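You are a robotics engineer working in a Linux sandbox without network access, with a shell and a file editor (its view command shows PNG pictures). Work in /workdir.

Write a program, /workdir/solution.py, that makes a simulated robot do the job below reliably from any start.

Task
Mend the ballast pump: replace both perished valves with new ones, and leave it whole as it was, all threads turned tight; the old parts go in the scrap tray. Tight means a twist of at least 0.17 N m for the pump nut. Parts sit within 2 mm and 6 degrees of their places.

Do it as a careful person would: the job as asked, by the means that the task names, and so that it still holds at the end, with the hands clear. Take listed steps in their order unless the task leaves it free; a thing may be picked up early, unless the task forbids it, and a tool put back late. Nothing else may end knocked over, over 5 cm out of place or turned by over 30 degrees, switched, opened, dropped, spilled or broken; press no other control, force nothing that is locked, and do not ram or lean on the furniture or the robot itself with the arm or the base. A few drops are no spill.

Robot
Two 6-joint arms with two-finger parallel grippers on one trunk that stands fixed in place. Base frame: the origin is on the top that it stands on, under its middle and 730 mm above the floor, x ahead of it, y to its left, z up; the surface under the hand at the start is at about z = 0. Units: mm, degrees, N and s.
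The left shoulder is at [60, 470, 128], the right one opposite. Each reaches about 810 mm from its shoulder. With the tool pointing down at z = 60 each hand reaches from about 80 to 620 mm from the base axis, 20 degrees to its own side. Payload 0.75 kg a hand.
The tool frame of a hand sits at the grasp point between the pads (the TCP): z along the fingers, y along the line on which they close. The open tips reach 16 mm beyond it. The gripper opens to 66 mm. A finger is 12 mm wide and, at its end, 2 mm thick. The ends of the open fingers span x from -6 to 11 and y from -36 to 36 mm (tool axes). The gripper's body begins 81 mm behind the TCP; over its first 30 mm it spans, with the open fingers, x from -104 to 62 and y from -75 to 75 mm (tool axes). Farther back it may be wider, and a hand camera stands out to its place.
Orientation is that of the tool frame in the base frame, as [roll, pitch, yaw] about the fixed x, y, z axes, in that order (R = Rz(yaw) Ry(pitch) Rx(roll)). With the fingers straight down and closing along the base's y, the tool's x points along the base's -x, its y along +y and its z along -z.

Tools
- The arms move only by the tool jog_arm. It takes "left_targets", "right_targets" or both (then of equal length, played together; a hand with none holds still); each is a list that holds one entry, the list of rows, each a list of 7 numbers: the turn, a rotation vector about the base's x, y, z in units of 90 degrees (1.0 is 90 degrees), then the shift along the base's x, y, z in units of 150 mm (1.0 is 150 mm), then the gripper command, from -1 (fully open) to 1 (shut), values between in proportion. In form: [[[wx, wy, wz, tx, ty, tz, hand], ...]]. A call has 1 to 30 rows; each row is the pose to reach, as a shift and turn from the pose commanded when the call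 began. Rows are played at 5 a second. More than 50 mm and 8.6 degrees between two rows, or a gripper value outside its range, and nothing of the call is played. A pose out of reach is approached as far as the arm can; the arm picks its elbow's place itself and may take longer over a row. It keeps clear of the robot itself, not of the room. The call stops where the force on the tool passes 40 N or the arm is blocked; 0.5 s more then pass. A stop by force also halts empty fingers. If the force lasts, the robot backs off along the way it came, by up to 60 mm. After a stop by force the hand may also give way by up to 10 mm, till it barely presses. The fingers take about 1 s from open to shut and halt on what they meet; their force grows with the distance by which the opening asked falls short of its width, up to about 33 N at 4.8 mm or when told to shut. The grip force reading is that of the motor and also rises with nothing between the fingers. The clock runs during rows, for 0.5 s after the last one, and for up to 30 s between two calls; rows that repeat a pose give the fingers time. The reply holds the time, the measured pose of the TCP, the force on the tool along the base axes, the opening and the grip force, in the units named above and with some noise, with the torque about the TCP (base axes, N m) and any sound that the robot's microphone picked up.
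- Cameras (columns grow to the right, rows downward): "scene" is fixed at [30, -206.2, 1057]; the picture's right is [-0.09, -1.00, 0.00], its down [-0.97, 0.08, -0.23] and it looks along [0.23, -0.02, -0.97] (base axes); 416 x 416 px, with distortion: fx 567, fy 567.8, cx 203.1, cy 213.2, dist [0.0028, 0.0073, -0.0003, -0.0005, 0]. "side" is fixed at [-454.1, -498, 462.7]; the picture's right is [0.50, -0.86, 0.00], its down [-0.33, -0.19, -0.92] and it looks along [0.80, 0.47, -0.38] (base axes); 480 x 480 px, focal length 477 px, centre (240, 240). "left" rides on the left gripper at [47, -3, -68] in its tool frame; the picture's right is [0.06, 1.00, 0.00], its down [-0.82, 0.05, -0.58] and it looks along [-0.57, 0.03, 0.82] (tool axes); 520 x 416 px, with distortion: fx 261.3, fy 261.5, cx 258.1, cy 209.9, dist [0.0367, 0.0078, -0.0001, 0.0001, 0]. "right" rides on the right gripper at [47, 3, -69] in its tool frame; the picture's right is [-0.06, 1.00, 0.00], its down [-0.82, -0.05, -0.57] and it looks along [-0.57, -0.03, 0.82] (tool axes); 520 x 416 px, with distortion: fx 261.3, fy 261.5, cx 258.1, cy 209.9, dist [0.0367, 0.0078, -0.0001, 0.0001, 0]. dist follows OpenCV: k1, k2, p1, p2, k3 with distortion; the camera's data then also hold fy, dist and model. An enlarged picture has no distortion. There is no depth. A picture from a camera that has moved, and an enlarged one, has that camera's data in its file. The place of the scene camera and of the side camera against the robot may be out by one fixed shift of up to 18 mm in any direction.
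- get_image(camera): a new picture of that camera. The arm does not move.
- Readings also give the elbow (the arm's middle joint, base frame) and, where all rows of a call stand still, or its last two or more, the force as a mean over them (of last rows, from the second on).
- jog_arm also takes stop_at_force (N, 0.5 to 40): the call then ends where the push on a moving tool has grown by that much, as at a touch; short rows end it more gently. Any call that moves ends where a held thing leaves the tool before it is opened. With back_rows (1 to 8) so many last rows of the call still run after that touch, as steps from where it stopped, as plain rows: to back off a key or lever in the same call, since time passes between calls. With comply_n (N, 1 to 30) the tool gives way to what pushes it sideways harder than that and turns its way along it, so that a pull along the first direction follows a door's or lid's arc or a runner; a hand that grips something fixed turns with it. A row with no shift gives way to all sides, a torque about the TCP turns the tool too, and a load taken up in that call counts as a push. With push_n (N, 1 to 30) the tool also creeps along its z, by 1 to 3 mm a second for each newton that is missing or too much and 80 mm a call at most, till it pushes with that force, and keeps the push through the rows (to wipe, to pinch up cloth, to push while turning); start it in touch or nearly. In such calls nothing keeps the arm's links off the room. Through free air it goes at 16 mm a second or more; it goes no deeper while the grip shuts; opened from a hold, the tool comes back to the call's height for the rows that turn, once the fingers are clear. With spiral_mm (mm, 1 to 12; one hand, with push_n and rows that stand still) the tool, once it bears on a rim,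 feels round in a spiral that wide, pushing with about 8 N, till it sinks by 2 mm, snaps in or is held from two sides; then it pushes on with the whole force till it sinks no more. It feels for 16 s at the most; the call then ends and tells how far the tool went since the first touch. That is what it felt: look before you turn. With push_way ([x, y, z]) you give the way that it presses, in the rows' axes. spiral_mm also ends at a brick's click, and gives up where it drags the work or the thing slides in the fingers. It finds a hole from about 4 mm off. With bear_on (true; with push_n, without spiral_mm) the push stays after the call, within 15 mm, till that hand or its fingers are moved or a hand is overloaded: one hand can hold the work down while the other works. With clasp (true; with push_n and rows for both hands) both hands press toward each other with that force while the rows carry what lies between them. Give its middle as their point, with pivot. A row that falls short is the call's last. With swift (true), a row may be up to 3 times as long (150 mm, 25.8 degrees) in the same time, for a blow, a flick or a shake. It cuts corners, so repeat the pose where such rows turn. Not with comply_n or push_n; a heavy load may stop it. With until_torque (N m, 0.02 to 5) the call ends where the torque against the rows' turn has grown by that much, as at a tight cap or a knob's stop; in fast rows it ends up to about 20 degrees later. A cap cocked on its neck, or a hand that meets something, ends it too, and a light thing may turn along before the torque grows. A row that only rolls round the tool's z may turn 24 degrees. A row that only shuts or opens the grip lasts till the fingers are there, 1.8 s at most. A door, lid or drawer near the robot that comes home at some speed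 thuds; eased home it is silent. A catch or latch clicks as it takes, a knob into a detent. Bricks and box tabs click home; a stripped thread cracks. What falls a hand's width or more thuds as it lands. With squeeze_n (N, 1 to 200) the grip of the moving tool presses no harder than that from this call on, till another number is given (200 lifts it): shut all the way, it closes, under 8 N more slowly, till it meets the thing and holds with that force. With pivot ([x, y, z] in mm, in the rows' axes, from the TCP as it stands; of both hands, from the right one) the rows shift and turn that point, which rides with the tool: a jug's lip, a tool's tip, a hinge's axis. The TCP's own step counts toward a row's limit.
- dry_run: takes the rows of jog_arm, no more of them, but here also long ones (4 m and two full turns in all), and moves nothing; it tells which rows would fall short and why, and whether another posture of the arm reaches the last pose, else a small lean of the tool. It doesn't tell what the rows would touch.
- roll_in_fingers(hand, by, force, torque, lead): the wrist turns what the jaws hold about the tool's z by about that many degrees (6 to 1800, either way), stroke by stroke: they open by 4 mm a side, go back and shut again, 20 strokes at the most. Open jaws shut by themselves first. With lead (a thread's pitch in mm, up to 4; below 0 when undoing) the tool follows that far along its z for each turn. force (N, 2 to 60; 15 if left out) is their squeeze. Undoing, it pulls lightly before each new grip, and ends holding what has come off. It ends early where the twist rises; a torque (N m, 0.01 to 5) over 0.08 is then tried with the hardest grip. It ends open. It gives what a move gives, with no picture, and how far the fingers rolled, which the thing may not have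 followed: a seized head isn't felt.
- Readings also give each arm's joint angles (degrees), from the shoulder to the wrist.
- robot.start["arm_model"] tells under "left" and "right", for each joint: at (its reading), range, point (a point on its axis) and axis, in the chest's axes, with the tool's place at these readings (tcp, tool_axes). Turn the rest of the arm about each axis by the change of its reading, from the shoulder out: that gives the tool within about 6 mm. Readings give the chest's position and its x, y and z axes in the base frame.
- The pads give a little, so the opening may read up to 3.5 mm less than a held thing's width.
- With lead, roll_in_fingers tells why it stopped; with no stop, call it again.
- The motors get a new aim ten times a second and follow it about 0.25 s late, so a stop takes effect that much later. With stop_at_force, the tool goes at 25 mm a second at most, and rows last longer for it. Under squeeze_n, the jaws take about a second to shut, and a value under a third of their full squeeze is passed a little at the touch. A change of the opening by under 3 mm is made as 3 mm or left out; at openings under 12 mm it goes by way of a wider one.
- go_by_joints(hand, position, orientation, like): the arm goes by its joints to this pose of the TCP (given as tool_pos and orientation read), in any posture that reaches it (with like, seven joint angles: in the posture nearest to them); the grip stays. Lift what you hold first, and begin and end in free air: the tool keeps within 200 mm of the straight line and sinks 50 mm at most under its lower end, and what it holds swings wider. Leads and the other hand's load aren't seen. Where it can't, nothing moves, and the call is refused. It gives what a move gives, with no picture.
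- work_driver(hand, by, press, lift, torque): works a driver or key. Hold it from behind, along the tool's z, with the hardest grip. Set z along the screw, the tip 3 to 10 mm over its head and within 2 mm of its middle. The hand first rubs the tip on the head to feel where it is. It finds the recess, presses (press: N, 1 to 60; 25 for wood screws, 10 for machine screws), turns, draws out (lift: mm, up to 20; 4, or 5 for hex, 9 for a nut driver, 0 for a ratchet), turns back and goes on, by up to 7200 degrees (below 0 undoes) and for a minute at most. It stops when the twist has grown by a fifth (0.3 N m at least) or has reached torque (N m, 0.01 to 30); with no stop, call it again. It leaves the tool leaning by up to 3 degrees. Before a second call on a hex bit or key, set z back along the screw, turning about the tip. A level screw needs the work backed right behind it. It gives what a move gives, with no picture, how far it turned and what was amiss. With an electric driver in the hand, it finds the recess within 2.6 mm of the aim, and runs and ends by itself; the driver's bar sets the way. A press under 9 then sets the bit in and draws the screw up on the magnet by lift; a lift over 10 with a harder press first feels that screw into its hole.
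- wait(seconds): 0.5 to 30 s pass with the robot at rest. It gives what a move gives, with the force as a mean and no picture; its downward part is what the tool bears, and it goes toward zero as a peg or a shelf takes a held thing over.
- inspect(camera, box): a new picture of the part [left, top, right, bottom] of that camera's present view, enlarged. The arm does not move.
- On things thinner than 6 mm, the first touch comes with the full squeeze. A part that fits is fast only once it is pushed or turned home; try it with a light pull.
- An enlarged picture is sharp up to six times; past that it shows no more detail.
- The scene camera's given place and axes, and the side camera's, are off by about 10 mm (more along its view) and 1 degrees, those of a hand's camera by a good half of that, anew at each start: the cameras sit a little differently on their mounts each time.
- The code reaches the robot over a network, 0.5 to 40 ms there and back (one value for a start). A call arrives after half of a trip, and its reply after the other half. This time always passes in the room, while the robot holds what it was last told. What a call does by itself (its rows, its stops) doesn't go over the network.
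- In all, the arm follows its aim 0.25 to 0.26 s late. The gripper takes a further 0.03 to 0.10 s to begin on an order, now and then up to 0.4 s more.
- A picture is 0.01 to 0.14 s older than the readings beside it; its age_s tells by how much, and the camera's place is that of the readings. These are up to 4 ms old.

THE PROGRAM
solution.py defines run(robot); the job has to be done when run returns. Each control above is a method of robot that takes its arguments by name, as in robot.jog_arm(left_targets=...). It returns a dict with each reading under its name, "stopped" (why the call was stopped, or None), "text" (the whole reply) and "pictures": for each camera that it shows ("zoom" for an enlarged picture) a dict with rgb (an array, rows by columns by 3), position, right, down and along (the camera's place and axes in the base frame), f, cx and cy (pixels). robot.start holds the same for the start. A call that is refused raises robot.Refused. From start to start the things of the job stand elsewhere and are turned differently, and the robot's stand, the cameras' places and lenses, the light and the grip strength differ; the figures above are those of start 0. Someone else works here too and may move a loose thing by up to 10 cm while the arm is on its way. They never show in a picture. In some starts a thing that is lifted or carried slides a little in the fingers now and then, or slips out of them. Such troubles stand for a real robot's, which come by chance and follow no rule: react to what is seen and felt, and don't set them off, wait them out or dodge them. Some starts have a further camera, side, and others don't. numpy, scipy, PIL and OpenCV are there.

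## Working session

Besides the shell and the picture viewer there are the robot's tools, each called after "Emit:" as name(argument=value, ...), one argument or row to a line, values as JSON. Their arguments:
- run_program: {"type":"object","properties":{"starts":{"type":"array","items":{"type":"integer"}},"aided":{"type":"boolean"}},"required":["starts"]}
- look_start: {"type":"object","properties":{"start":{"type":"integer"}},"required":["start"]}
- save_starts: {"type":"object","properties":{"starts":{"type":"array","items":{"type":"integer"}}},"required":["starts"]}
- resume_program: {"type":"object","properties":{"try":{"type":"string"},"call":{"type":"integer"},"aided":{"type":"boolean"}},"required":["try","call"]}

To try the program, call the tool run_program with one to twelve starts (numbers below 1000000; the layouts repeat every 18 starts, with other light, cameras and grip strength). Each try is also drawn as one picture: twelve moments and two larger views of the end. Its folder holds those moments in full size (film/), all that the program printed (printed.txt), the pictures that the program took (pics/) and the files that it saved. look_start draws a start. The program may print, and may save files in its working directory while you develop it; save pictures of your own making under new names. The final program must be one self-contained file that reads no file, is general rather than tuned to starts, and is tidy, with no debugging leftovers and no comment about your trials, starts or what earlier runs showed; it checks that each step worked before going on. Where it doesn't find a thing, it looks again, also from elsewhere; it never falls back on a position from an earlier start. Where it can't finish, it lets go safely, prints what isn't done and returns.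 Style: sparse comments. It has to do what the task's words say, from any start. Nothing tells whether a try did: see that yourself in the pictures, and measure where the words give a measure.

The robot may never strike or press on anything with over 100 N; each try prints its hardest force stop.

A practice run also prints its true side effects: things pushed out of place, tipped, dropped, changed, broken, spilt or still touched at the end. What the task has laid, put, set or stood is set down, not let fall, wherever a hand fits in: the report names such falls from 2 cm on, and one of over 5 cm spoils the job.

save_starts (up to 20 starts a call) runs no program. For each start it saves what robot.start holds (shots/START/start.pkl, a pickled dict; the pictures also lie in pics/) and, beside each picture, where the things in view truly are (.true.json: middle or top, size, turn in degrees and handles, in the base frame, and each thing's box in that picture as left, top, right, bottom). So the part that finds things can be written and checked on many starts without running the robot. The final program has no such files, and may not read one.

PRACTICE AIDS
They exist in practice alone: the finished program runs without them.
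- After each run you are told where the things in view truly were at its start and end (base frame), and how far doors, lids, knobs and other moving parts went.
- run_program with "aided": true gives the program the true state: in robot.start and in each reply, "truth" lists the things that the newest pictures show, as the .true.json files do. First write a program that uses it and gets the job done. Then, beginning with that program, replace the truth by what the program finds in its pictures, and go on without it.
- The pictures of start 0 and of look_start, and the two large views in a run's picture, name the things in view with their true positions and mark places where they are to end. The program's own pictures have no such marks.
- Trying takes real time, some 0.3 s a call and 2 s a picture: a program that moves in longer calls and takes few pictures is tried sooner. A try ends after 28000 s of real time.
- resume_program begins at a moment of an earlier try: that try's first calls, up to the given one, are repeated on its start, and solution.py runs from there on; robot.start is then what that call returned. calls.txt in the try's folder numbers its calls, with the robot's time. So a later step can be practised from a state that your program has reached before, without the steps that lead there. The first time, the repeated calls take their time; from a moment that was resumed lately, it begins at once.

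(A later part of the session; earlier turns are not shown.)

```bash
cd /workdir && cat src/c_solids.py src/e_room.py
```

```text
# ---------------------------------------------------------------- solids

class Solid:
    """A box, or a cylinder along its own z, that is painted in one colour."""

    def __init__(self, paint, half, at, round_=False, traced=True):
        self.paint, self.half, self.at, self.round, self.traced = paint, half, at, round_, traced

    def depth(self, eye, rays):
        """How far along each ray the solid begins."""
        eye, rays = carry(inverse(self.at), eye), rays @ self.at[:3, :3]
        rays = np.where(abs(rays) < 1e-9, 1e-9, rays)
        a, b = (-self.half - eye) / rays, (self.half - eye) / rays
        near, far = np.minimum(a, b), np.maximum(a, b)
        if self.round:
            qa = (rays[:, :2] ** 2).sum(1)
            qb = rays[:, :2] @ eye[:2]
            disc = qb ** 2 - qa * (eye[:2] @ eye[:2] - self.half[0] ** 2)
            root = np.sqrt(np.maximum(disc, 0))
            enter = np.where(disc > 0, np.maximum(near[:, 2], (-qb - root) / qa), np.inf)
            leave = np.minimum(far[:, 2], (-qb + root) / qa)
        else:
            enter, leave = near.max(1), far.min(1)
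        return np.where((enter <= leave) & (enter > 0), enter, np.inf)

    def distance(self, points):
        """Signed distance of points from the surface."""
        points = carry(inverse(self.at), points)
        beyond = abs(points) - self.half
        if self.round:
            beyond = np.stack([np.hypot(points[..., 0], points[..., 1]) - self.half[0], beyond[..., 2]], -1)
        return np.linalg.norm(np.maximum(beyond, 0), axis=-1) + np.minimum(beyond.max(-1), 0)

    def outline(self, eye, step):
        """Points, tangents and outward normals of the outline seen from eye."""
        eye = carry(inverse(self.at), eye)
        points, tangents = self.rims(eye, step) if self.round else self.edges(eye, step)
        normals = unit(np.cross(tangents, points - eye))
        normals *= np.sign((normals * points).sum(1))[:, None]
        return carry(self.at, points), tangents @ self.at[:3, :3].T, normals @ self.at[:3, :3].T

    def edges(self, eye, step):
        """The level edges of a box, short of its rounded corners."""
        points, tangents = [np.zeros((0, 3))], [np.zeros((0, 3))]
        for k in (0, 1):
            reach = self.half[k] - 3
            n = int(min(2 * reach / step, 40))
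            for side, end in ((1, 1), (1, -1), (-1, 1), (-1, -1)):
                if n > 0 and (side * eye[1 - k] > self.half[1 - k]) != (end * eye[2] > self.half[2]):
                    p = np.tile(self.half * (side, side, end), (n, 1))
                    p[:, k] = ((np.arange(n) + 0.5) * 2 / n - 1) * reach
                    points.append(p)
                    tangents.append(np.tile(np.eye(3)[k], (n, 1)))
        return np.vstack(points), np.vstack(tangents)

    def rims(self, eye, step):
        radius, _, height = self.half
        n = int(np.clip(2 * np.pi * radius / step, 16, 48))
        angle = np.arange(n) * 2 * np.pi / n
        out = np.c_[np.cos(angle), np.sin(angle), np.zeros(n)]
        points, tangents = [], []
        for end in (1, -1):
            keep = (out @ eye > radius) != (end * eye[2] > height)
            points.append(out[keep] * radius + (0, 0, end * height))
            tangents.append(np.cross([0, 0, 1], out[keep]))
        off = np.hypot(*eye[:2])
        n = int(min(2 * height * off / np.linalg.norm(eye) / step, 20))
        if n and off > radius:
            z = ((np.arange(n) + 0.5) * 2 / n - 1) * height
            for side in (1, -1):
                a = np.arctan2(eye[1], eye[0]) + side * np.arccos(radius / off)
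                points.append(np.c_[np.full(n, np.cos(a) * radius), np.full(n, np.sin(a) * radius), z])
                tangents.append(np.tile([0.0, 0, 1], (n, 1)))
        return np.vstack(points), np.vstack(tangents)


def block(paint, x, y, z, at=np.eye(4), **more):
    low, high = np.array([x, y, z], float).T
    return Solid(paint, (high - low) / 2, at @ pose((high + low) / 2), **more)


def rod(paint, x, y, radius, z, **more):
    return block(paint, (x - radius, x + radius), (y - radius, y + radius), z, round_=True, **more)


def moved(shape, T):
    return [Solid(s.paint, s.half, T @ s.at, s.round, s.traced) for s in shape]


def cast(solids, eye, rays):
    """Index of the solid that each ray meets first (-1: none)."""
    depths = [solid.depth(eye, rays.reshape(-1, 3)) for solid in solids]
    return (np.argmin([np.full(rays[..., 0].size, 1e9), *depths], 0) - 1).reshape(rays.shape[:-1])


def distance(solids, points):
    return np.min([solid.distance(points) for solid in solids], 0)


def grown(shape, by):
    return [Solid(s.paint, s.half + by, s.at, s.round) for s in shape]


def corners(shape):
    return np.vstack([carry(solid.at, lattice(*[(-h, h) for h in solid.half])) for solid in shape])


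def top_of(solid):
    return solid.at[2, 3] + abs(solid.at[2, :3]) @ solid.half


# Log brightness, log red/green and log blue/green, each against the mat's.
PAINTS = {
    "mat": (0, 0, 0), "wood": (-0.17, 0.33, -0.14), "black": (-1.0, 0.18, 0.1), "hole": (-1.9, 0.15, 0.1),
    "green": (-0.73, -0.58, -0.2), "white": (0.21, 0.18, 0.1), "steel": (0, 0.15, 0.15),
    "brass": (-0.2, 0.26, -0.22), "orange": (-0.5, 0.92, -0.5), "red": (-0.44, 0.9, 0.07),
    "brown": (-1.0, 0.41, -0.04),
}

ALONG_X = pose(turn=(0, np.pi / 2, 0))
STUDS, SOCKETS = (-45.0, 45.0), (-17.0, 17.0)
STUD_TOP, BODY_TOP = 101.0, 45.0


def holes(places, radius, z):
    return [rod("hole", 0, y, radius, (z - 0.05, z + 0.05)) for y in places]


def valve(paint):
    return [rod(paint, 0, 0, 7.9, (0, 15.6)), block(paint, (-2, 2), (-3.2, 3.2), (15.6, 23), traced=False)]


# The pump's frame lies on the bench between the studs, with x toward the motor.
PUMP = [block("wood", (-34.3, 81.2), (-65.7, 65.7), (0, 8.8)),
        block("black", (-22.5, 22.5), (-55.5, 55.5), (8.8, 42), traced=False),
        block("black", (-23, 23), (-56, 56), (42, BODY_TOP)),
        rod("steel", 0, 0, 16, (20, 72), at=pose((0, 0, 26)) @ ALONG_X, traced=False),
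        *[rod("steel", 0, y, 3, (BODY_TOP, STUD_TOP), traced=False) for y in STUDS]]
PLATE = [block("green", (-21, 21), (-55, 55), (0, 14)), *holes(SOCKETS, 5, 14), *holes(STUDS, 3.5, 14),
         *holes(SOCKETS, 8.5, 0)]
HEAD = [block("white", (-21, 21), (-55, 55), (0, 22)), *holes(STUDS, 3.5, 22), *holes(SOCKETS, 6, 0),
        *[rod("brass", 0, y, 4, (-39, -21), at=pose((0, 0, 11)) @ ALONG_X, traced=False) for y in SOCKETS]]
BAR = [block("steel", (-10, 10), (-55, 55), (0, 9))]
NUT = [rod("brass", 0, 0, 12, (1.2, 12.2))]
TRAY = [block("red", (-55, 55), (-42.5, 42.5), (0, 4)),
        *[block("red", (x - 3, x + 3), (-42.5, 42.5), (4, 22)) for x in (-52, 52)],
        *[block("red", (-55, 55), (y - 3, y + 3), (4, 22)) for y in (-39.5, 39.5)]]
ROBOT = [rod("black", 0, 0, 55, (0, 60)), rod("black", 0, 0, 42, (0, 220)),
         rod("black", 60, -470, 130, (0, 25)), rod("black", 60, -470, 90, (0, 260))]


class Eye:
    """The hand camera; its pictures are placed by the arm's joint angles."""

    def __init__(self, robot, arm):
        self.robot, self.arm = robot, arm
        self.mount = inverse(arm.pose) @ Picture(robot.start["pictures"][arm.side]).camera
        self.mat = np.zeros(3)

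    def look(self, box=None):
        side = self.arm.side
        if box is None:
            picture = Picture(self.robot.get_image(camera=side)["pictures"][side])
        else:
            picture = Picture(self.robot.inspect(camera=side, box=box)["pictures"]["zoom"])
        picture.q, picture.width = self.arm.q, self.arm.width
        return self.register(picture)

    def enlarge(self, picture, point, width):
        """A new, enlarged picture of so many columns of the present one round a point."""
        half = picture.size * width / picture.size[0] / 2
        middle = np.clip(picture.pixels(point), half, picture.size - half)
        return self.look(np.r_[middle - half, middle + half].astype(int).tolist())

    def register(self, picture):
        picture.camera = self.arm.chain(picture.q + self.arm.offsets)[0] @ self.mount
        picture.wedges, picture.mat = finger_wedges(self.mount, picture.width), self.mat
        return picture

    def calibrate(self, views, guess):
        """Find the joints' offsets, and the pose of a thing on the bench, from views of that thing.

        A view holds the joint angles and the thing's pose in the camera's axes."""
        def misses(x):
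            rows = [x[:6] / (np.array([1, 0.5, 0.5, 2, 2, 3]) * DEG)]
            for q, seen in views:
                found = self.arm.chain(q + x[:6])[0] @ self.mount @ seen
                noise = spread(0.6, 0.15) * max(1, np.linalg.norm(seen[:3, 3]) / 280) ** 2
                rows.append(six(inverse(found) @ flat(x[6], x[7], 0, x[8])) / noise)
            return np.concatenate(rows)

        x = np.r_[self.arm.offsets, guess[:2, 3], yaw_of(guess)]
        for turn in range(8):
            miss, slope = linearised(misses, x)
            weight = 1 / np.sqrt(1 + (miss / 3) ** 2 * (turn > 1))
            x = x - np.linalg.lstsq(slope * weight[:, None], miss * weight, rcond=None)[0]
        self.arm.offsets = x[:6]
        return flat(x[6], x[7], 0, x[8])


# ---------------------------------------------------------------- the bench

class Bench:
    """A map of the bare mat. Elsewhere stands something unknown, the taller the wider it is."""

    CELL = 4.0

    def __init__(self):
        axes = np.arange(-140, 560, self.CELL), np.arange(-520, 200, self.CELL)
        self.cells = lattice(*axes, [0]).reshape(*map(len, axes), 3)
        self.bare = np.zeros(self.cells.shape[:2], bool)
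        self.edge = np.zeros(self.bare.shape)

    def note(self, picture, known, clear_only=False):
        """Enter what the picture shows beside the known solids."""
        rays, pixels = unit(self.cells - picture.eye), picture.pixels(self.cells)
        seen = picture.clear(pixels, 8) & (rays[..., 2] < -0.6)
        seen[seen] = cast(grown(known, 5), picture.eye, rays[seen]) < 0
        mat = resemblance(picture.tints(pixels), "mat") > 0.12
        self.bare = self.bare | seen & mat if clear_only else np.where(seen, mat, self.bare)
        self.bare |= np.min([distance(known, self.cells + (0, 0, z)) for z in (5, 70)], 0) < 12
        wide = cv2.erode(self.bare.astype(np.uint8), np.ones((5, 5)))
        labels = cv2.connectedComponents(wide, connectivity=4)[1]
        main = labels == np.bincount(labels[labels > 0], minlength=2).argmax()
        bare = self.bare & (cv2.dilate(main.astype(np.uint8), np.ones((7, 7))) > 0)
        taken = cv2.morphologyEx((~bare).astype(np.uint8), cv2.MORPH_OPEN, np.ones((3, 3)))
        outside, inside = (cv2.distanceTransform(mask, cv2.DIST_L2, 5) for mask in (1 - taken, taken))
        self.edge = np.clip(outside - inside, -100, 100) * self.CELL

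    def sample(self, field, points):
        index = np.rint((points[..., :2] - self.cells[0, 0, :2]) / self.CELL).astype(int)
        return field[np.clip(index[..., 0], 0, len(field) - 1), np.clip(index[..., 1], 0, field.shape[1] - 1)]

    def clearance(self, points, known):
        edge = self.sample(self.edge, points)
        unknown = np.maximum(edge, 0.35 * (points[..., 2] - 20 + 2.7 * edge))
        return np.minimum(unknown, distance(known, points))

    def relief(self, known):
        """The height of what may stand on or near each cell."""
        top = 23 + 2.7 * np.maximum(6 - self.edge, 0)
        for solid in known:
            if top_of(solid) > 23:
                near = solid.distance(self.cells + (0, 0, solid.at[2, 3])) < 10
                top[near] = np.maximum(top[near], top_of(solid))
        return top

    def room_for(self, points, yaws, places, known):
        """The least clearance of the points when turned by each yaw and moved to each place."""
        least, levels = np.inf, np.floor(points[:, 2] / 4) * 4
        for z in np.unique(levels):
            field = self.clearance(self.cells + (0, 0, z), known)
            turned = np.array([carry(flat(0, 0, 0, yaw), points[levels == z]) for yaw in yaws])
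            least = np.minimum(least, self.sample(field, turned[:, None] + places[:, None]).min(-1))
        return least


# ---------------------------------------------------------------- the parts

ACROSS = -90 * DEG
STANCES = {"upright": (0, 0, 0), "on edge": (0, 90, 0), "on its side": (-90, 0, 0), "upside down": (180, 0, 0)}


class Part:
    """A loose thing. It is on the "bench", the "pump", the "tray" or in the "hand"; at is its pose there.

    seat is its pose on the pump, grip the height of the pads over its base and entry the height
    of its base where it meets stud or socket."""

    def __init__(self, name, form, seat=None, grip=0.0, entry=STUD_TOP, pad=3.3):
        self.name, self.form, self.seat, self.upright_grip, self.entry = name, form, seat, grip, entry
        self.pads = pose((pad, 0, 11))
        self.stances = ["upright", "on its side" if form[0].round else "on edge"][:1 + (seat is not None)]
        self.on, self.at = "pump", seat
        self.frame = self.gripped = None
        self.lay("upright")

    def lay(self, stance):
        """From now on the part's axes are those in which it rests in this stance."""
        self.stance, self.upright, self.spot = stance, stance == "upright", None
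        turn = pose(turn=np.array(STANCES[stance]) * DEG)
        box = corners(moved(self.form[:1], turn))
        self.size = np.ptp(box, axis=0)
        self.shape, self.grip = self.form, self.upright_grip
        if not self.upright:
            self.shape = moved(self.form, shifted(turn, *(self.size * (0, 0, 0.5) - box.mean(0))))
            self.grip = max(self.size[2] - 10, self.size[2] / 2 + 1)
        self.round = self.form[0].round and stance != "on its side"
        self.width = self.size[0] - 0.8
        self.opening = self.width + (12 if self.round else 16)

    @property
    def depth(self):
        return self.entry - self.seat[2, 3]

    def grasp(self, heading, lean=0.0, along=0.0):
        """The tool's pose on the part, in the part's axes."""
        middle = downward(0, along, self.grip + 5 * abs(np.sin(lean)), heading)
        return middle @ pose(turn=(0, lean, 0)) @ inverse(self.pads)

    def tipping(self):
        """The tool's poses for taking a fallen part and for letting it go past its tipping point,
        and the pose in which the part then comes to rest."""
        if self.form[0].round:
            grasp, turn, rest = self.grasp(ACROSS, 34 * DEG), (78 * DEG, 0, 0), np.eye(4)
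        else:
            grasp, turn, rest = self.grasp(ACROSS), (0, -40 * DEG, 0), flat(-0.9 * self.grip, 0)
        return grasp, nudged(grasp @ self.pads, np.r_[0, 0, 0, turn]) @ inverse(self.pads), rest

    def footprint(self, z=6.0):
        box = corners(self.shape)
        return lattice(*[np.linspace(low, high, int((high - low) / 10) + 2)
                         for low, high in zip(box.min(0)[:2], box.max(0)[:2])], [z])
```

```bash
cd /workdir && cat src/d_sight.py
```

```text
# ---------------------------------------------------------------- pictures

def tint(rgb):
    r, g, b = np.moveaxis(np.log(rgb + 6.0), -1, 0)
    return np.stack([(r + g + b) / 3, r - g, b - g], -1)


def mat_tint(pictures):
    """The commonest greenish tint."""
    tints = np.vstack([tint(picture.soft[::4, ::4]).reshape(-1, 3) for picture in pictures])
    tints = tints[(tints[:, 1] + tints[:, 2] < -0.12) & (tints[:, 0] > 3.8)]
    if len(tints) < 100:
        raise Trouble("the mat is not in view")
    centre = np.median(tints, 0)
    for width in (0.15, 0.08, 0.04):
        weight = np.exp(-((tints - centre)[:, 1:] ** 2).sum(1) / width ** 2)
        centre = weight @ tints / weight.sum()
    return centre


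def resemblance(tints, paint):
    """From 0 to 1: how like the paint these tints are."""
    mean = np.array(PAINTS[paint])
    width = np.r_[0.7, 0.05 + 0.2 * abs(mean[1:])]
    return np.exp(-(((tints - mean) / width) ** 2).sum(-1) / 2)


def colour_step(inside, outside):
    """Weights that turn the change of tint across an edge into 1, and the weight of any brightness step."""
    if {inside, outside} == {"steel", "white"}:
        return np.zeros(3), 3.0
    change = np.subtract(PAINTS[outside], PAINTS[inside])
    weighted = change * (0.15, 1, 1)
    return weighted / (weighted @ change), 0.0


class Picture:
    def __init__(self, data):
        self.soft = cv2.GaussianBlur(np.asarray(data["rgb"], np.float32), (0, 0), 0.6)
        self.size = np.array(self.soft.shape[1::-1])
        self.focal = np.array([data["f"], data.get("fy", data["f"])], float)
        self.centre = np.array([data["cx"], data["cy"]], float)
        self.k = np.asarray(data.get("dist", np.zeros(5)), float)[:2]
        self.camera = pose(data["position"], turn_of(np.c_[data["right"], data["down"], data["along"]]))
        self.mat = np.zeros(3)
        self.wedges = []

    @property
    def eye(self):
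        return self.camera[:3, 3]

    def pixels(self, points):
        points = carry(inverse(self.camera), points)
        x = points[..., :2] / np.maximum(points[..., 2:], 1e-3)
        r2 = np.minimum((x ** 2).sum(-1, keepdims=True), 9)
        return x * (1 + self.k[0] * r2 + self.k[1] * r2 ** 2) * self.focal + self.centre

    def rays(self, pixels):
        x = bent = (np.asarray(pixels, float) - self.centre) / self.focal
        for _ in range(4):
            r2 = (x ** 2).sum(-1, keepdims=True)
            x = bent / (1 + self.k[0] * r2 + self.k[1] * r2 ** 2)
        return unit(np.concatenate([x, np.ones_like(x[..., :1])], -1)) @ self.camera[:3, :3].T

    def ground(self, pixels, z):
        """Where the pixels' rays come down to height z."""
        rays = self.rays(pixels)
        return self.eye + rays * (z - self.eye[2]) / np.minimum(rays[..., 2:], -0.05)

    def colours(self, pixels):
        at = np.clip(pixels - 0.5, -1, 2000).astype(np.float32).reshape(len(pixels), -1, 2)
        found = cv2.remap(self.soft, at[..., 0], at[..., 1], cv2.INTER_LINEAR, borderMode=cv2.BORDER_REPLICATE)
        return found.reshape(*pixels.shape[:-1], 3)

    def tints(self, pixels):
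        return tint(self.colours(pixels)) - self.mat

    def clear(self, pixels, margin=4.0):
        """Which pixels lie inside the picture and off the fingers."""
        ok = ((pixels > margin) & (pixels < self.size - margin)).all(-1)
        rays = self.rays(np.clip(pixels, 0, self.size)) @ self.camera[:3, :3]
        for planes in self.wedges:
            ok &= (rays @ planes.T).max(-1) > margin / self.focal[0]
        return ok


class Trace:
    """The visible outline of a shape in a picture, with the colour step expected across it."""

    def __init__(self, picture, shape, T, others):
        solids, found = moved(shape, T), []
        for k, solid in enumerate(solids):
            if solid.traced:
                step = 4 * np.linalg.norm(solid.at[:3, 3] - picture.eye) / picture.focal[0]
                p, t, n = solid.outline(picture.eye, step)
                found.append([p, t, n, np.full(len(p), k)])
        p, t, n, owner = map(np.concatenate, zip(*found))
        at = picture.pixels(p)
        along = unit(picture.pixels(p + 0.1 * t) - at)
        normal = np.c_[along[:, 1], -along[:, 0]]
        normal *= np.sign(((picture.pixels(p + 0.1 * n) - at) * normal).sum(1))[:, None]
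        keep = picture.clear(at)
        p, at, normal, owner = p[keep], at[keep], normal[keep], owner[keep]

        solids += list(others)
        probes = at[:, None] + np.array([-3, -1.2, 1.2, 3])[:, None] * normal[:, None]
        met = cast(solids, picture.eye, picture.rays(probes))
        seen = np.array([solid.paint for solid in solids] + ["mat"])[met]
        keep = ((met[:, 1] == owner) & (seen[:, 0] == seen[:, 1]) & (seen[:, 2] == seen[:, 3])
                & (seen[:, 1] != seen[:, 2]))
        self.points, self.at, self.normal = carry(inverse(T), p[keep]), at[keep], normal[keep]
        steps = [colour_step(*sides) for sides in seen[keep, 1:3]]
        self.step = np.array([step[0] for step in steps]).reshape(-1, 3)
        self.loose = np.array([step[1] for step in steps])

    def response(self, change):
        """How well changes of tint (one row per outline point) match the expected step."""
        return np.einsum("nkc,nc->nk", change, self.step) + self.loose[:, None] * abs(change[..., 0])

    def slide(self, picture, reach):
        """The shift in the picture, within reach pixels, that best lays the outline on edges."""
        shifts = lattice(*[np.arange(-reach, reach + 0.1, 1.0 if reach < 15 else 2.0)] * 2)
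        at, side = self.at[:, None] + shifts, 2.5 * self.normal[:, None]
        score = np.clip(self.response(picture.tints(at + side) - picture.tints(at - side)), 0, 0.7).mean(0)
        return shifts[np.argmax(score - 0.02 * (shifts ** 2).sum(1) / reach ** 2)]

    def offsets(self, picture, reach):
        """Distance along each normal to the edge found there, and the strength of that edge."""
        steps = np.arange(-2 * reach - 6, 2 * reach + 7) / 2
        colours = picture.colours(self.at[:, None] + steps[:, None] * self.normal[:, None])
        tints = tint(colours)
        response = self.response(tints[:, 9:-3] - tints[:, 3:-9])
        best = np.argmax(np.minimum(response, 0.8 + 0.2 * response) * (1 - 0.4 * (steps[6:-6] / reach) ** 2), 1)
        rows = np.arange(len(best))
        strength = np.where((best > 0) & (best < 4 * reach), response[rows, best], 0)
        window = colours[rows[:, None], best[:, None] + np.arange(2, 11)]
        span = window[:, -1] - window[:, 0]
        share = np.einsum("nkc,nc->nk", window - window[:, :1], span) / ((span ** 2).sum(1)[:, None] + 1)
        return steps[best + 6] + 2.25 - np.clip(share, 0, 1).sum(1) / 2, strength


class Fit:
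    """The pose of a shape that lays its outline on the picture's edges.

    slack is the uncertainty of guess along and about the shape's own axes; count is the
    number of outline points that found their edge, and share their part of all.
    A single straight edge counts for nothing."""

    def __init__(self, picture, shape, guess, slack, others=(), reach=8):
        self.pose, self.share, self.count = guess, 0.0, 0
        self.guess, self.prior = guess, np.diag(1 / slack ** 2)
        for span in (reach, 6, 4, 3, 3) if reach > 6 else (reach, 3, 3):
            trace = self.trace = Trace(picture, shape, self.pose, others)
            if len(trace.at) < 8:
                return
            if span > 6:
                offsets = trace.normal @ trace.slide(picture, reach)
                self.settle(picture, offsets, np.ones(len(offsets)), 3 + abs(offsets).max(), stiff=True)
            else:
                offsets, strength = trace.offsets(picture, span)
                weight = np.clip((strength - 0.12) / 0.4, 0, 1)
                miss = self.settle(picture, offsets, weight, max(span / 4, 0.6))
        self.good = (weight > 0.1) & (abs(miss) < 1.0)
        if self.good.any() and np.linalg.norm(trace.normal[self.good].mean(0)) < 0.95:
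            self.share, self.count = self.good.mean(), int(self.good.sum())

    def settle(self, picture, offsets, weight, width, stiff=False):
        trace = self.trace
        aim = (trace.at * trace.normal).sum(1) + offsets
        noise = 0.35 * np.sqrt(1 + len(aim) / 30)
        prior = self.prior + (np.diag(1 / spread(1e3, 1.0) ** 2) if stiff else 0)

        def misses(step):
            points = carry(self.pose @ pose(step[:3], step[3:]), trace.points)
            return (picture.pixels(points) * trace.normal).sum(1) - aim

        for scale in (3, 3, 1, 1, 1, 1):
            miss, slope = linearised(misses, np.zeros(6))
            w = weight / (1 + (miss / (scale * width)) ** 2) ** 2 / noise ** 2
            pull = (slope.T * w) @ miss + prior @ six(inverse(self.guess) @ self.pose)
            step = -np.linalg.solve((slope.T * w) @ slope + prior, pull)
            self.pose = self.pose @ pose(step[:3], step[3:])
        return misses(np.zeros(6))


def likeness(picture, shape, T, others=(), reach=0.0):
    """How well the colours agree with the shape at T, shifted by up to reach mm; and that shifted pose."""
    solids = moved(shape, T)
    box = picture.pixels(corners(solids))
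    low, high = np.clip([box.min(0), box.max(0)], 0, picture.size)
    margin = 2 + 0.12 * (high - low).max()
    pixels = lattice(*np.linspace(low - margin, high + margin, 26).T)
    pixels = pixels[picture.clear(pixels)]
    met = cast(solids + list(others), picture.eye, picture.rays(pixels))
    own = (met >= 0) & (met < len(solids))
    if own.sum() < 25:
        return 0.0, T
    middle = solids[0].at[:3, 3]
    moves = lattice(*[np.linspace(-reach, reach, 11 if reach else 1)] * 2, [0])
    tints = picture.tints(pixels[:, None] + picture.pixels(middle + moves) - picture.pixels(middle))
    paints = np.array([solid.paint for solid in solids])[met[own]]
    names, counts = np.unique(paints[paints != "hole"], return_counts=True)
    inside = [resemblance(tints[own][paints == name], name).mean(0) for name in names]
    score = np.average(inside, 0, np.sqrt(counts))
    if (met < 0).any():
        score -= resemblance(tints[met < 0], solids[0].paint).mean(0)
    return score.max(), shifted(T, *moves[score.argmax()])


def sightings(picture, shape, rests, others=()):
    """Poses in which the shape may stand in the picture, each with its likeness.

    rests are the poses to try, at the origin, the likelier first. They are moved to each patch of the
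    shape's main colour that the other solids do not account for, on top of what lies under it."""
    main, middle = shape[0], (rests[0] @ shape[0].at)[:3, 3]
    pixels = lattice(*[np.arange(n) + 0.5 for n in picture.size[::-1]])[:, ::-1].reshape(*picture.size[::-1], 2)
    tints = picture.tints(pixels)
    mask = (resemblance(tints, main.paint) > 0.3) & picture.clear(pixels, 1)
    alike = [solid for solid in others if resemblance(np.array(PAINTS[solid.paint]), main.paint) > 0.2]
    mask[mask] = cast(grown(alike, 4), picture.eye, picture.rays(pixels[mask])) < 0
    mask = cv2.morphologyEx(mask.astype(np.uint8), cv2.MORPH_OPEN, np.ones((2, 2)))
    _, labels, stats, centres = cv2.connectedComponentsWithStats(mask)
    size = np.ptp(corners(shape), axis=0)
    found = []
    for label in range(1, len(stats)):
        place = picture.ground(centres[label] + 0.5, middle[2])
        scale = picture.focal[0] / np.linalg.norm(place - picture.eye)
        if not (0.15 < stats[label, 4] / (size[0] * size[1] * scale ** 2) < 5 and in_reach(place)):
            continue
        patch = (labels == label).astype(np.uint8)
        border = cv2.dilate(patch, np.ones((13, 13))) > cv2.dilate(patch, np.ones((5, 5)))
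        known = cast(others, picture.eye, picture.rays(pixels[border])) >= 0
        if np.maximum(resemblance(tints[border], "mat"), known).mean() < 0.15:
            continue
        for solid in others:
            over = picture.ground(centres[label] + 0.5, top_of(solid) + middle[2])
            if place[2] < over[2] < 110 and solid.distance(over - (0, 0, middle[2] + 1)) < 0:
                place = over
        scored = [likeness(picture, shape, shifted(rest, *(place - carry(rest, main.at[:3, 3]))), others,
                           0.25 * size.max()) for rest in rests]
        found.append(scored[np.argmax([score - 0.03 * k / len(rests) for k, (score, _) in enumerate(scored)])])
    return found


def ridge_turn(picture, T):
    """How far the duckbill of the valve at T is turned from the y axis, in an enlarged picture."""
    wedge = np.array([(x * half, y * 3.2, z) for half, z in ((3.2, 16.5), (0.65, 23))
                      for x, y in ((1, 1), (-1, 1), (-1, -1), (1, -1))])
    edges = np.array([pair for k in range(4) for pair in ((k, (k + 1) % 4), (k + 4, (k + 1) % 4 + 4), (k, k + 4))])
    scale = picture.focal[0] / np.linalg.norm(picture.eye - T[:3, 3])
    shifts = lattice(*[np.linspace(-0.5, 0.5, 9) * scale] * 2)
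    turns, scores = np.arange(-90, 90, 1.5) * DEG, []
    for turn in turns:
        start, end = picture.pixels(carry(T @ flat(0, 0, 0, turn), wedge))[edges.T]
        at = start[:, None] + np.linspace(0.1, 0.9, 12)[:, None] * (end - start)[:, None]
        at = (at[:, :, None] + shifts).reshape(len(edges), -1, 2)
        side = 2 * unit(end - start)[:, None, ::-1] * (1, -1)
        step = (picture.tints(at + side) - picture.tints(at - side))[..., 0].reshape(len(edges), 12, -1)
        scores.append((np.linalg.norm(end - start, axis=1) @ np.sqrt(abs(step.mean(1)))).max())
    return turns[np.argmax(scores)]


def in_reach(point):
    return -90 < point[0] < 520 and -480 < point[1] < 160


# ---------------------------------------------------------------- the hand

def finger_edges(width):
    """For each finger, the corners of its outline as the hand camera sees it, in tool axes."""
    y = width / 2 - 0.12
    points = np.array([(15.5, y + 17.9, -20), (8.3, y + 1.8, 16), (8.3, y, 16), (-1.6, y, 16), (-19.8, y + 5.1, -34)])
    return [points * (1, -1, 1), points]


def finger_wedges(mount, width):
    wedges = []
    for points in finger_edges(width):
        seen = carry(inverse(mount), points)
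        planes = unit(np.cross(seen[:-1], seen[1:]))
        wedges.append(planes * -np.sign(planes @ seen.mean(0))[:, None])
    return wedges


def hull(opening):
    """Points on the underside of the hand, in tool axes."""
    levels = [(16, (-2, 9), 2), (6, (-6, 11), 6.5), (-6, (-10, 2, 13), 12), (-20, (-15, 0, 16), 18),
              (-40, (-22, 0, 20), 27), (-60, (-25, 0, 23), 35)]
    finger = np.vstack([lattice(xs, opening / 2 + np.array([1.6 - z / 10, out]), [z]) for z, xs, out in levels])
    body = lattice(np.linspace(-104, 62, 14), np.linspace(-75, 75, 13), [-81])
    return np.vstack([finger, finger * (1, -1, 1), body, lattice((35, 60), (-18, 0, 24), [-60])])


def fit_mount(pictures, width, nominal):
    """The hand camera's pose on the tool, from the outline of the fingers in its pictures."""
    def outline(error):
        pictures[0].camera = nudged(nominal, error)
        points, normals = [], []
        for sign, edge in zip((-1, 1), finger_edges(width)):
            for k, n in ((0, 30), (2, 8), (3, 30)):
                share = np.linspace(0.06, 0.94, n)[:, None] + np.array([0, 0.01])[:, None, None]
                at, ahead = pictures[0].pixels(edge[k] + share * (edge[k + 1] - edge[k]))
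                points.append(at)
                normals.append(unit(ahead - at)[:, ::-1] * (-sign, sign))
        return np.vstack(points), np.vstack(normals)

    slack, error = spread(6, 0.5), np.zeros(6)
    for reach in (45, 30, 16, 8, 4, 2, 2):
        at, normal = outline(error)
        steps = np.arange(-2 * reach - 6, 2 * reach + 7) / 2
        across = at[:, None] + steps[:, None] * normal[:, None]
        grey = np.median([picture.colours(across).mean(-1) for picture in pictures], 0)
        rise = np.log(grey[:, 10:-2] + 8) - np.log(grey[:, 2:-10] + 8)
        best = rise.argmax(1)
        window = np.take_along_axis(grey, best[:, None] + np.arange(1, 12), 1)
        share = (window - window[:, :1]) / np.maximum(window[:, -1:] - window[:, :1], 1)
        edge = at + normal * (steps[best + 6] + 2.75 - np.clip(share, 0, 1).sum(1) / 2)[:, None]
        ok = (rise.max(1) > 0.3) & ((edge > 5) & (edge < pictures[0].size - 5)).all(1)
        for scale in (2.0, 1.0, 0.4, 0.2):
            miss, slope = linearised(lambda e: ((outline(e)[0] - edge) * normal).sum(1)[ok], error)
            w = 4 / (1 + (miss / (scale * reach)) ** 2) ** 2
            error = error - np.linalg.solve((slope.T * w) @ slope + np.diag(slack ** -2.0),
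                                            (slope.T * w) @ miss + error / slack ** 2)
    if (abs(miss) < 0.8).sum() < 0.5 * len(at):
        raise Trouble("the fingers are not seen clearly")
    return nudged(nominal, error)
```

```bash
cd /workdir && cat dev/wrap.py mk.sh dev/lg.sh dev/stats.py; ls dev runs | head -120
```

```text
# ======================================================================= dev wrapper
import pickle, time, sys, traceback, os
np.set_printoptions(precision=2, suppress=True, linewidth=220)
S6=np.array([1,1,1,DEG,DEG,DEG])
_out=open(globals().get('LOGNAME','log.txt'),'w')
def say(*a): print(*a,file=_out,flush=True)
def fm(v,n=1): return '['+' '.join(f'{x:.{n}f}' for x in np.ravel(v))+']'
def pf(T): return fm(T[:3,3])+' t'+fm(T[:2,2]/DEG)+' y%.1f'%(yaw_of(T)/DEG)
_J=[None]; _depth=[0]
class Proxy:
    def __init__(s,robot): s.r=robot; s.start=robot.start; s.Refused=robot.Refused; s.n=0; s.truth=None; s.f=None if type(robot).__name__=='Replay' else open('calls.pkl','wb'); s.keep(('start',{},robot.start))
    def keep(s,c):
        if s.f is None: return
        r=dict(c[2]); r['pictures']={k:{**v,'rgb':cv2.imencode('.png',np.asarray(v['rgb'],np.uint8))[1]} for k,v in r.get('pictures',{}).items()}
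        pickle.dump((c[0],c[1],r),s.f); s.f.flush()
    def __getattr__(s,name):
        def f(**k):
            r=getattr(s.r,name)(**k); s.n+=1; s.keep((name,k,r)); s.truth=r.get('truth') or s.truth
            t=r.get('text','')
            for l in t.split('\n'):
                if any(w in l.lower() for w in('sound','click','thud','crack','heard','short','reach')): say('   !!',l[:200])
            return r
        return f
def _truth(name):
    j=_J[0]; return [(t['centre'],t['yaw'],t['tilt']) for t in (j.robot.truth or []) if name in t['name'] and 'centre' in t and 'gearbox' not in t['name']]
_jog=Arm.jog
def _logjog(s,aims,**o):
    r=_jog(s,aims,**o); j=_J[0]
    if j is not None and s is j.arm:
        P=inverse(j.pump); want=s.chain(aims[-1]+s.sag+s.offsets)[0]
        say('  '*_depth[0]+f'#{j.robot.n} {s.reply.get("time")}s',pf(P@s.pose),'j6 %.1f/%.1f'%(s.q[5]/DEG,aims[-1][5]/DEG),'F',fm(s.force),'T %.2f'%s.twist,'w',s.width,s.squeeze,o or '',r or '')
    return r
Arm.jog=_logjog
_fit=Fit.__init__
_quiet=[0]
def _logfit(s,picture,shape,guess,slack,others=(),reach=8):
    _fit(s,picture,shape,guess,slack,others,reach); j=_J[0]
    if _quiet[0] and 'LOUD' not in globals(): return
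    say('  '*_depth[0]+f'fit #{j.robot.n if j else 0} {shape[0].paint} share %.2f n %d'%(s.share,s.count),'d',fm(six(inverse(guess)@s.pose)/S6),'at',pf(s.pose))
    if 'ONFIT' in globals(): ONFIT(s,picture,shape,others)
Fit.__init__=_logfit
def _traced(name,f):
    def g(s,*a,**k):
        say('  '*_depth[0]+'>',name,*[x.name for x in a if isinstance(x,Part)]); _depth[0]+=1; t=time.process_time()
        try:
            r=f(s,*a,**k)
            for x in a:
                if isinstance(x,Part) and x.on: say('  '*_depth[0]+'=',name,x.name,x.stance,x.on,pf(x.at),r if isinstance(r,(bool,np.bool_,float)) else '','cpu %.1f'%(time.process_time()-t),_truth(x.name) if name in('locate','let_go','check_hold','spot_in','stroke','examine') else '')
            return r
        except Trouble as e: say('  '*_depth[0]+'TROUBLE in',name,e); raise
        finally: _depth[0]-=1
    return g
for _n,_f in list(vars(Job).items()):
    if callable(_f) and _n[0]!='_' and _n not in('steps','where','assembly','loose','placed','holds','turned','nut_grasp','persist','refresh','measure','solids','go','rise','over','overview','wound_back','travel','pump_views','all_on','clear_heights','was_bare','sighted','guesses'): setattr(Job,_n,_traced(_n,_f))
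_ex=Job.examine
def _exa(s,part,place):
    _quiet[0]+=1; t=time.process_time()
    try: r=_ex(s,part,place)
    finally: _quiet[0]-=1
    say('EXAM #%d'%s.robot.n,part.name,'near',fm(place[:3,3],0),'->',(part.stance,part.on,pf(s.where(part)@pose(part.shape[0].at[:3,3]))) if r else None,_truth(part.name),'cpu %.0f'%(time.process_time()-t)); return r
Job.examine=_exa
_ch=Job.check_hold
def _chk(s,part):
    g=part.gripped; r=_ch(s,part)
    if part.gripped is not g: say('SLID',part.name,'#%d'%s.robot.n,fm(six(part.gripped@inverse(g))/S6),fm(part.gripped[:3,3]-g[:3,3]))
    return r
Job.check_hold=_chk
_ti=Job.tighten
def _tig(s,nut):
    T=[]; j=s.arm.jog
    def jj(*a,**k): r=j(*a,**k); T.append(s.arm.twist*(s.arm.opening==0)); return r
    s.arm.jog=jj
    try: _ti(s,nut)
    finally: del s.arm.jog; say('TIGHT %.2f/%d'%(np.convolve(T,np.ones(3)/3).max(),np.count_nonzero(T)))
Job.tighten=_tig
class _P(pickle.Pickler):
    def persistent_id(s,o):
        if isinstance(o,Proxy): return 'robot'
        if isinstance(o,type) and globals().get(o.__name__) is o and o.__name__!='Rotation': return 'c'+o.__name__
        for n in('PLATE','HEAD','BAR','NUT','TRAY'):
            if o is globals()[n]: return 'c'+n
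def load_job(path,robot):
    class U(pickle.Unpickler):
        def persistent_load(s,i): return robot if i=='robot' else globals()[i[1:]]
    return U(open(path,'rb')).load()
def run(robot):
    robot=Proxy(robot); first=0; res=globals().get('RESUME'); status='ok'
    if res:
        job,n=load_job(f'/workdir/runs/{res[0]}/step{res[1]}.pkl',robot); first=res[1]; robot.n=n
    else: job=Job(robot)
    _J[0]=job
    try:
        for k,(text,step,args) in enumerate(job.steps()):
            if k<first: continue
            if k>=globals().get('LAST',99): break
            if robot.f: _P(open(f'step{k}.pkl','wb')).dump((job,robot.n))
            say(f'==== STEP {k} at call {robot.n}: {text}')
            job.persist(step,args)
            if k==0: say('mount',pf(job.eye.mount),'offsets',fm(job.arm.offsets/DEG,2),'pump',pf(job.pump))
        if robot.f: _P(open(f'step{k if k>=globals().get("LAST",99) else k+1}.pkl','wb')).dump((job,robot.n))
        if 'EXTRA' in globals(): EXTRA(job)
        elif 'LAST' not in globals(): job.withdraw()
    except Exception as e:
        status=f'step {k} {type(e).__name__}: {e}'; say(traceback.format_exc())
        if type(robot.r).__name__=='Replay': raise
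        job.eye.look(); robot.get_image(camera='scene')
    say('END',status); print('END',status)
#!/bin/bash
# mk.sh [extra python lines...] : dev build ; mk.sh final : final build
cd /workdir
if [ "$1" = final ]; then cat src/*.py > solution.py; else { cat src/*.py dev/wrap.py; for a in "$@"; do if [ -f "$a" ]; then cat "$a"; else echo "$a"; fi; done; } > solution.py; fi
python3 -c "import ast;ast.parse(open('solution.py').read())"
#!/bin/bash
# lg.sh RUN FIRSTSTEP [LASTSTEP]
awk -v a=$2 -v b=${3:-$2} '/^==== STEP/{k=$3} k>=a&&k<=b' /workdir/runs/$1/log.txt | sed 's/^ *//' | cut -c1-${W:-170}
"""per-run summary: tries per mount, troubles, slides"""
import sys,re,glob
for run in sorted(sum([glob.glob(f'/workdir/runs/{a}*') for a in sys.argv[1:]],[])):
    L=open(run+'/log.txt').read().split('\n'); out=[]; step=None; inm=False; tries=0; last=None; ev=[]; bills=0; strokes=0; Fmax=0
    for l in L:
        s=l.strip()
        if s.startswith('==== STEP'): step=int(s.split()[2])
        if s.startswith('> mount'): inm=True; tries=0
        if inm and s.startswith('> lower'): tries+=1
        if inm and s.startswith('> take'): pass
        if s.startswith('= take'): tries=0
        if s.startswith('= mount') or s.startswith('TROUBLE in mount'): inm=False; out.append(f"{step}:{tries}")
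        if s.startswith('TROUBLE'):
            m=s.split(' ',3)[3]
            if m!=last: ev.append(f'[{step}] {m}')
            last=m
        elif s.startswith('#'):
            last=None
            f=re.search(r'F \[(.*?)\]',s); Fmax=max(Fmax,abs(float(f.group(1).split()[2])))
            if 'stopped' in s and 'torque' not in s.split('stopped')[1]: ev.append(f'[{step}] '+s.split()[0]+' '+s.split('stopped')[1][-45:])
        if s.startswith('!!'): ev.append(f'[{step}] '+s[:90])
        if s.startswith('= locate') and 'False' in s: ev.append(f'[{step}] moved {s[9:70]}')
        if s.startswith('= bill_turn'): bills+=1
        if s.startswith('SLID') or s.startswith('EXAM'): ev.append(f'[{step}] '+s)
        if s.startswith('TIGHT'): out.append(s[6:])
    print(run.split('/')[-1],L[-2][:80],'| tries',' '.join(out),'| bills',bills,'Fz',Fmax)
    for e in ev: print('     ',e)
dev:
an1.py
an2.py
an3.py
an4.py
an5.py
an6.py
an7.py
collect.py
colours.py
common.py
dims2.py
e1.py
e2.py
e3.py
e4.py
e5.py
e6.py
e7.py
e8.py
edit.py
exp_base.py
fing.py
jt.py
kin.py
lab.py
layouts.py
leaflet.py
lg.sh
maps.py
pics.py
plot.py
pumpdim.py
replay.py
smoke.py
stats.py
t_mount.py
t_scene.py
views.pkl
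wrap.py
x1.py
x2.py
x3.py

runs:
002_start17
003_start0
004_start0
005_start0
005_start1
005_start12
005_start14
005_start15
005_start2
005_start3
005_start7
006_start1
007_start1
007_start12
007_start3
008_start1
009_start12
009_start14
009_start15
010_start12
010_start14
010_start15
011_start14
011_start15
012_start14
013_start0
013_start14
013_start17
014_start0
014_start11
014_start17
014_start9
015_start0
015_start12
015_start14
015_start9
016_start0
016_start14
016_start4
016_start9
017_start1
017_start10
017_start11
017_start12
017_start13
017_start15
017_start2
017_start3
017_start5
017_start6
017_start7
017_start8
018_start16
018_start17
018_start20
018_start23
018_start26
018_start29
019_start11
020_start11
020_start16
020_start17
020_start2
020_start5
020_start8
021_start11
022_start11
023_start11
024_start11
025_start11
026_start8
027_start11
027_start13
027_start14
027_start2
```

```bash
cd /workdir && python3 dev/stats.py 028 | cut -c1-220; ls runs/028_start13
```

```text
028_start101 END ok | tries 8:1 9:1 10:1 11:1 12:1 13:1 14:1 0.33/18 0.34/12 | bills 6 Fz 17.0
028_start104 END ok | tries 8:1 9:1 10:1 11:0 11:1 12:1 13:1 14:1 0.34/42 0.33/14 | bills 4 Fz 19.7
      [6] moved scrap tray upright bench [249.5 -303.7 0.0] t[0.0 -0.0] y-101
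      [9] moved new valve upright bench [89.8 -84.3 0.0] t[0.0 0.0] y-2.9 Fal
      [11] #555 l; the commanded pose is now the measured one
      [11] the arm was stopped: stopped in row 4 (right hand): the held thing left the tool; the commanded pose is now the measured one
      [11] EXAM #566 pump head near [121 -169 0] -> ('upright', 'bench', '[120.2 -172.0 11.0] t[0.0 0.0] y7.2') [([102.0, -169.0, 11.0], -82.0, 0)] cpu 12
      [13] EXAM #685 nut near [107 -270 0] -> ('upright', 'bench', '[106.2 -269.0 6.7] t[0.0 0.0] y-162.0') [([284.0, 29.0, 7.0], 9.0, 0), ([98.0, -266.0, 7.0], 103.0, 0)] cpu 9
      [13] moved nut upright bench [106.2 -269.0 0.0] t[0.0 -0.0] y-162.0 Fals
      [13] EXAM #729 nut near [107 -270 0] -> ('upright', 'bench', '[105.5 -269.9 6.7] t[0.0 0.0] y-164.5') [([284.0, 29.0, 7.0], 9.0, 0), ([98.0, -266.0, 7.0], 103.0, 0)] cpu 8
      [13] moved nut upright bench [105.5 -269.9 0.0] t[0.0 -0.0] y-164.5 Fals
028_start106 END ok | tries 8:1 9:1 10:1 11:1 12:2 13:1 14:1 0.34/15 0.33/29 | bills 7 Fz 20.4
      [3] SLID clamp bar #236 [0.2 -0.1 5.0 -0.0 -0.8 0.1] [-0.0 -0.1 5.0]
      [8] moved new valve upright bench [326.7 -40.6 0.0] t[0.0 0.0] y2.3 Fal
028_start13 END step 14 Trouble: it went wrong too often | tries 8:1 9:1 10:1 11:1 12:1 13:1 14:3 | bills 6 Fz 19.6
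      [4] #269 l; the commanded pose is now the measured one
      [4] the arm was stopped: stopped in row 15 (right hand): the held thing left the tool; the commanded pose is now the measured one
      [4] EXAM #279 pump head near [205 -29 0] -> ('upright', 'bench', '[237.6 -48.3 11.0] t[0.0 0.0] y-20.6') [([233.0, -50.0, 11.0], -111.0, 0)] cpu 11
      [5] SLID valve plate #339 [0.1 -0.0 5.6 0.1 -0.2 0.1] [0.1 -0.0 5.6]
      [9] moved new valve upright bench [139.2 -151.6 0.0] t[0.0 0.0] y-8.3 F
      [10] SLID valve plate #581 [0.0 -0.0 4.8 0.0 0.3 0.1] [0.1 -0.0 4.8]
      [10] #590 l; the commanded pose is now the measured one
      [10] the valve plate is not in the hand
      [10] EXAM #618 valve plate near [318 -95 0] -> ('upright', 'pump', '[317.9 -94.8 51.3] t[-0.3 -0.2] y0.5') [([320.0, -100.0, 52.0], -90.0, 0)] cpu 15
      [13] SLID nut #726 [-0.2 -0.1 2.8 0.0 0.4 0.0] [-0.1 -0.1 2.8]
      [13] #895 ); the commanded pose is now the measured one
      [13] the open fingers met something
      [13] EXAM #911 nut near [318 -139 92] -> ('upright', 'pump', '[318.0 -139.4 101.9] t[-0.1 -0.0] y0.6') [([144.0, -259.0, 7.0], 100.0, 0), ([320.0, -145.0, 101.0], -23.0, 0)] cpu 10
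      [14] SLID nut #1244 [4.4 -0.0 0.5 0.0 -0.1 0.0] [4.4 -0.0 0.4]
      [14] the nut is not in the hand
      [14] !! heard: thud, thud
      [14] EXAM #1339 nut near [316 -54 0] -> None [([-958.0, -271.0, -718.0], 11.0, 90), ([320.0, -145.0, 96.0], 104.0, 0)] cpu 2
      [14] EXAM #1367 nut near [317 -50 90] -> None [([-958.0, -271.0, -718.0], 11.0, 90), ([320.0, -145.0, 96.0], 104.0, 0)] cpu 2
      [14] the nut is not found
      [14] !! right hand out of reach, approached as far as the arm can: row 1 (row 1: joint 5 at its
      [14] EXAM #1396 nut near [316 -54 0] -> None [([-958.0, -271.0, -718.0], 11.0, 90), ([320.0, -145.0, 96.0], 104.0, 0)] cpu 2
      [14] EXAM #1425 nut near [317 -50 90] -> None [([-958.0, -271.0, -718.0], 11.0, 90), ([320.0, -145.0, 96.0], 104.0, 0)] cpu 2
      [14] the nut is not found
      [14] EXAM #1454 nut near [316 -54 0] -> None [([-958.0, -271.0, -718.0], 11.0, 90), ([320.0, -145.0, 96.0], 104.0, 0)] cpu 2
      [14] EXAM #1483 nut near [317 -50 90] -> None [([-958.0, -271.0, -718.0], 11.0, 90), ([320.0, -145.0, 96.0], 104.0, 0)] cpu 2
      [14] the nut is not found
      [14] EXAM #1512 nut near [316 -54 0] -> None [([-958.0, -271.0, -718.0], 11.0, 90), ([320.0, -145.0, 96.0], 104.0, 0)] cpu 2
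      [14] EXAM #1541 nut near [317 -50 90] -> None [([-958.0, -271.0, -718.0], 11.0, 90), ([320.0, -145.0, 96.0], 104.0, 0)] cpu 2
      [14] the nut is not found
      [14] EXAM #1570 nut near [316 -54 0] -> None [([-958.0, -271.0, -718.0], 11.0, 90), ([320.0, -145.0, 96.0], 104.0, 0)] cpu 2
      [14] EXAM #1599 nut near [317 -50 90] -> None [([-958.0, -271.0, -718.0], 11.0, 90), ([320.0, -145.0, 96.0], 104.0, 0)] cpu 2
      [14] the nut is not found
      [14] EXAM #1628 nut near [316 -54 0] -> None [([-958.0, -271.0, -718.0], 11.0, 90), ([320.0, -145.0, 96.0], 104.0, 0)] cpu 2
      [14] EXAM #1657 nut near [317 -50 90] -> None [([-958.0, -271.0, -718.0], 11.0, 90), ([320.0, -145.0, 96.0], 104.0, 0)] cpu 2
      [14] the nut is not found
      [14] EXAM #1686 nut near [316 -54 0] -> None [([-958.0, -271.0, -718.0], 11.0, 90), ([320.0, -145.0, 96.0], 104.0, 0)] cpu 2
      [14] EXAM #1715 nut near [317 -50 90] -> None [([-958.0, -271.0, -718.0], 11.0, 90), ([320.0, -145.0, 96.0], 104.0, 0)] cpu 2
      [14] the nut is not found
028_start90 END ok | tries 8:1 9:1 10:1 11:1 12:1 13:1 14:1 0.33/16 0.34/24 | bills 5 Fz 16.2
      [3] a pose is out of reach
      [3] EXAM #207 clamp bar near [273 -95 80] -> ('upright', 'pump', '[272.8 -95.0 85.0] t[-0.1 -0.0] y0.8') [([270.0, -100.0, 86.0], -90.0, 0)] cpu 5
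      [8] SLID new valve #396 [-0.0 0.3 -4.3 -0.0 0.9 0.0] [0.4 0.3 -4.4]
028_start91 END ok | tries 8:1 9:1 10:1 11:1 12:1 13:1 14:1 0.36/32 0.32/14 | bills 5 Fz 16.9
      [10] moved valve plate upright bench [357.0 -250.2 0.0] t[0.0 0.0] y-33.
028_start92 END ok | tries 8:1 9:1 10:1 11:1 12:1 12:1 12:1 12:1 12:1 13:1 14:1 0.33/12 0.32/7 | bills 4 Fz 18.3
      [12] the clamp bar does not sit right
      [12] EXAM #596 clamp bar near [309 -97 81] -> ('upright', 'bench', '[312.6 -97.2 85.5] t[4.1 -1.6] y1.7') [([320.0, -100.0, 86.0], -90.0, 0)] cpu 6
      [12] the clamp bar does not sit right
      [12] EXAM #673 clamp bar near [309 -98 83] -> ('upright', 'pump', '[309.2 -98.0 94.1] t[0.2 -0.1] y0.2') [([320.0, -99.0, 86.0], -90.0, 0)] cpu 6
      [12] the fingers missed the clamp bar
      [12] EXAM #696 clamp bar near [309 -97 88] -> ('upright', 'pump', '[308.5 -96.6 92.9] t[-0.2 -0.0] y0.3') [([320.0, -99.0, 86.0], -90.0, 0)] cpu 6
      [12] the fingers missed the clamp bar
      [12] EXAM #719 clamp bar near [308 -96 88] -> ('upright', 'bench', '[312.5 -96.4 85.2] t[7.7 -1.9] y2.2') [([320.0, -99.0, 86.0], -90.0, 0)] cpu 6
028_start93 END ok | tries 8:1 9:1 10:1 11:1 12:1 13:1 14:1 0.33/13 0.36/19 | bills 5 Fz 21.4
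028_start95 END ok | tries 8:1 9:1 10:1 11:1 12:1 13:1 14:0 14:0 14:1 0.33/10 0.33/13 | bills 6 Fz 20.6
      [14] the nut is not seen in the hand
      [14] the nut is not seen in the hand
      [14] EXAM #856 nut near [108 -163 0] -> ('upright', 'bench', '[107.2 -162.2 6.7] t[0.0 0.0] y-137.4') [([106.0, -165.0, 7.0], 126.0, 0), ([220.0, -145.0, 96.0], 33.0, 0)] cpu 8
028_start96 END ok | tries 8:1 9:1 10:1 11:1 12:2 13:1 14:1 0.33/16 0.32/8 | bills 6 Fz 19.2
      [4] #264 l; the commanded pose is now the measured one
      [4] the arm was stopped: stopped in row 7 (right hand): the held thing left the tool; the commanded pose is now the measured one
      [4] EXAM #274 pump head near [278 -107 0] -> ('upright', 'pump', '[279.0 -103.8 69.3] t[-0.2 -0.1] y-0.5') [([261.0, -100.0, 70.0], -90.0, 0)] cpu 14
      [10] moved valve plate upright bench [400.6 -16.1 0.0] t[0.0 0.0] y2.5 F
      [14] moved nut upright bench [95.2 -122.4 0.0] t[0.0 -0.0] y-165.6 False
      [14] the fingers missed the nut
      [14] EXAM #1274 nut near [279 -59 95] -> ('upright', 'pump', '[279.0 -59.3 101.2] t[-0.2 -0.1] y-1.0') [([270.0, -55.0, 101.0], -54.0, 0), ([270.0, -145.0, 96.0], 63.0, 0)] cpu 7
      [14] #1513 ); the commanded pose is now the measured one
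      [14] the open fingers met something
      [14] EXAM #1528 nut near [279 -59 90] -> ('upright', 'pump', '[279.0 -58.7 100.3] t[-0.3 0.1] y-0.9') [([270.0, -55.0, 99.0], -116.0, 0), ([270.0, -145.0, 96.0], 63.0, 0)] cpu 8
028_start98 END ok | tries 8:1 9:1 10:1 11:1 12:2 13:2 14:1 0.32/15 0.32/26 | bills 6 Fz 17.8
      [3] SLID clamp bar #239 [-0.2 0.0 3.0 -0.0 -0.2 0.2] [-0.3 0.0 3.0]
028_start99 END ok | tries 8:2 9:1 10:1 11:1 12:1 13:1 14:1 0.35/20 0.35/16 | bills 6 Fz 17.0
      [11] moved pump head upright bench [150.8 -331.6 0.0] t[0.0 0.0] y29.3 F
calls.pkl
calls.txt
film
film.png
log.txt
pics
printed.txt
solution.py
step0.pkl
step1.pkl
step10.pkl
step11.pkl
step12.pkl
step13.pkl
step14.pkl
step2.pkl
step3.pkl
step4.pkl
step5.pkl
step6.pkl
step7.pkl
step8.pkl
step9.pkl
```

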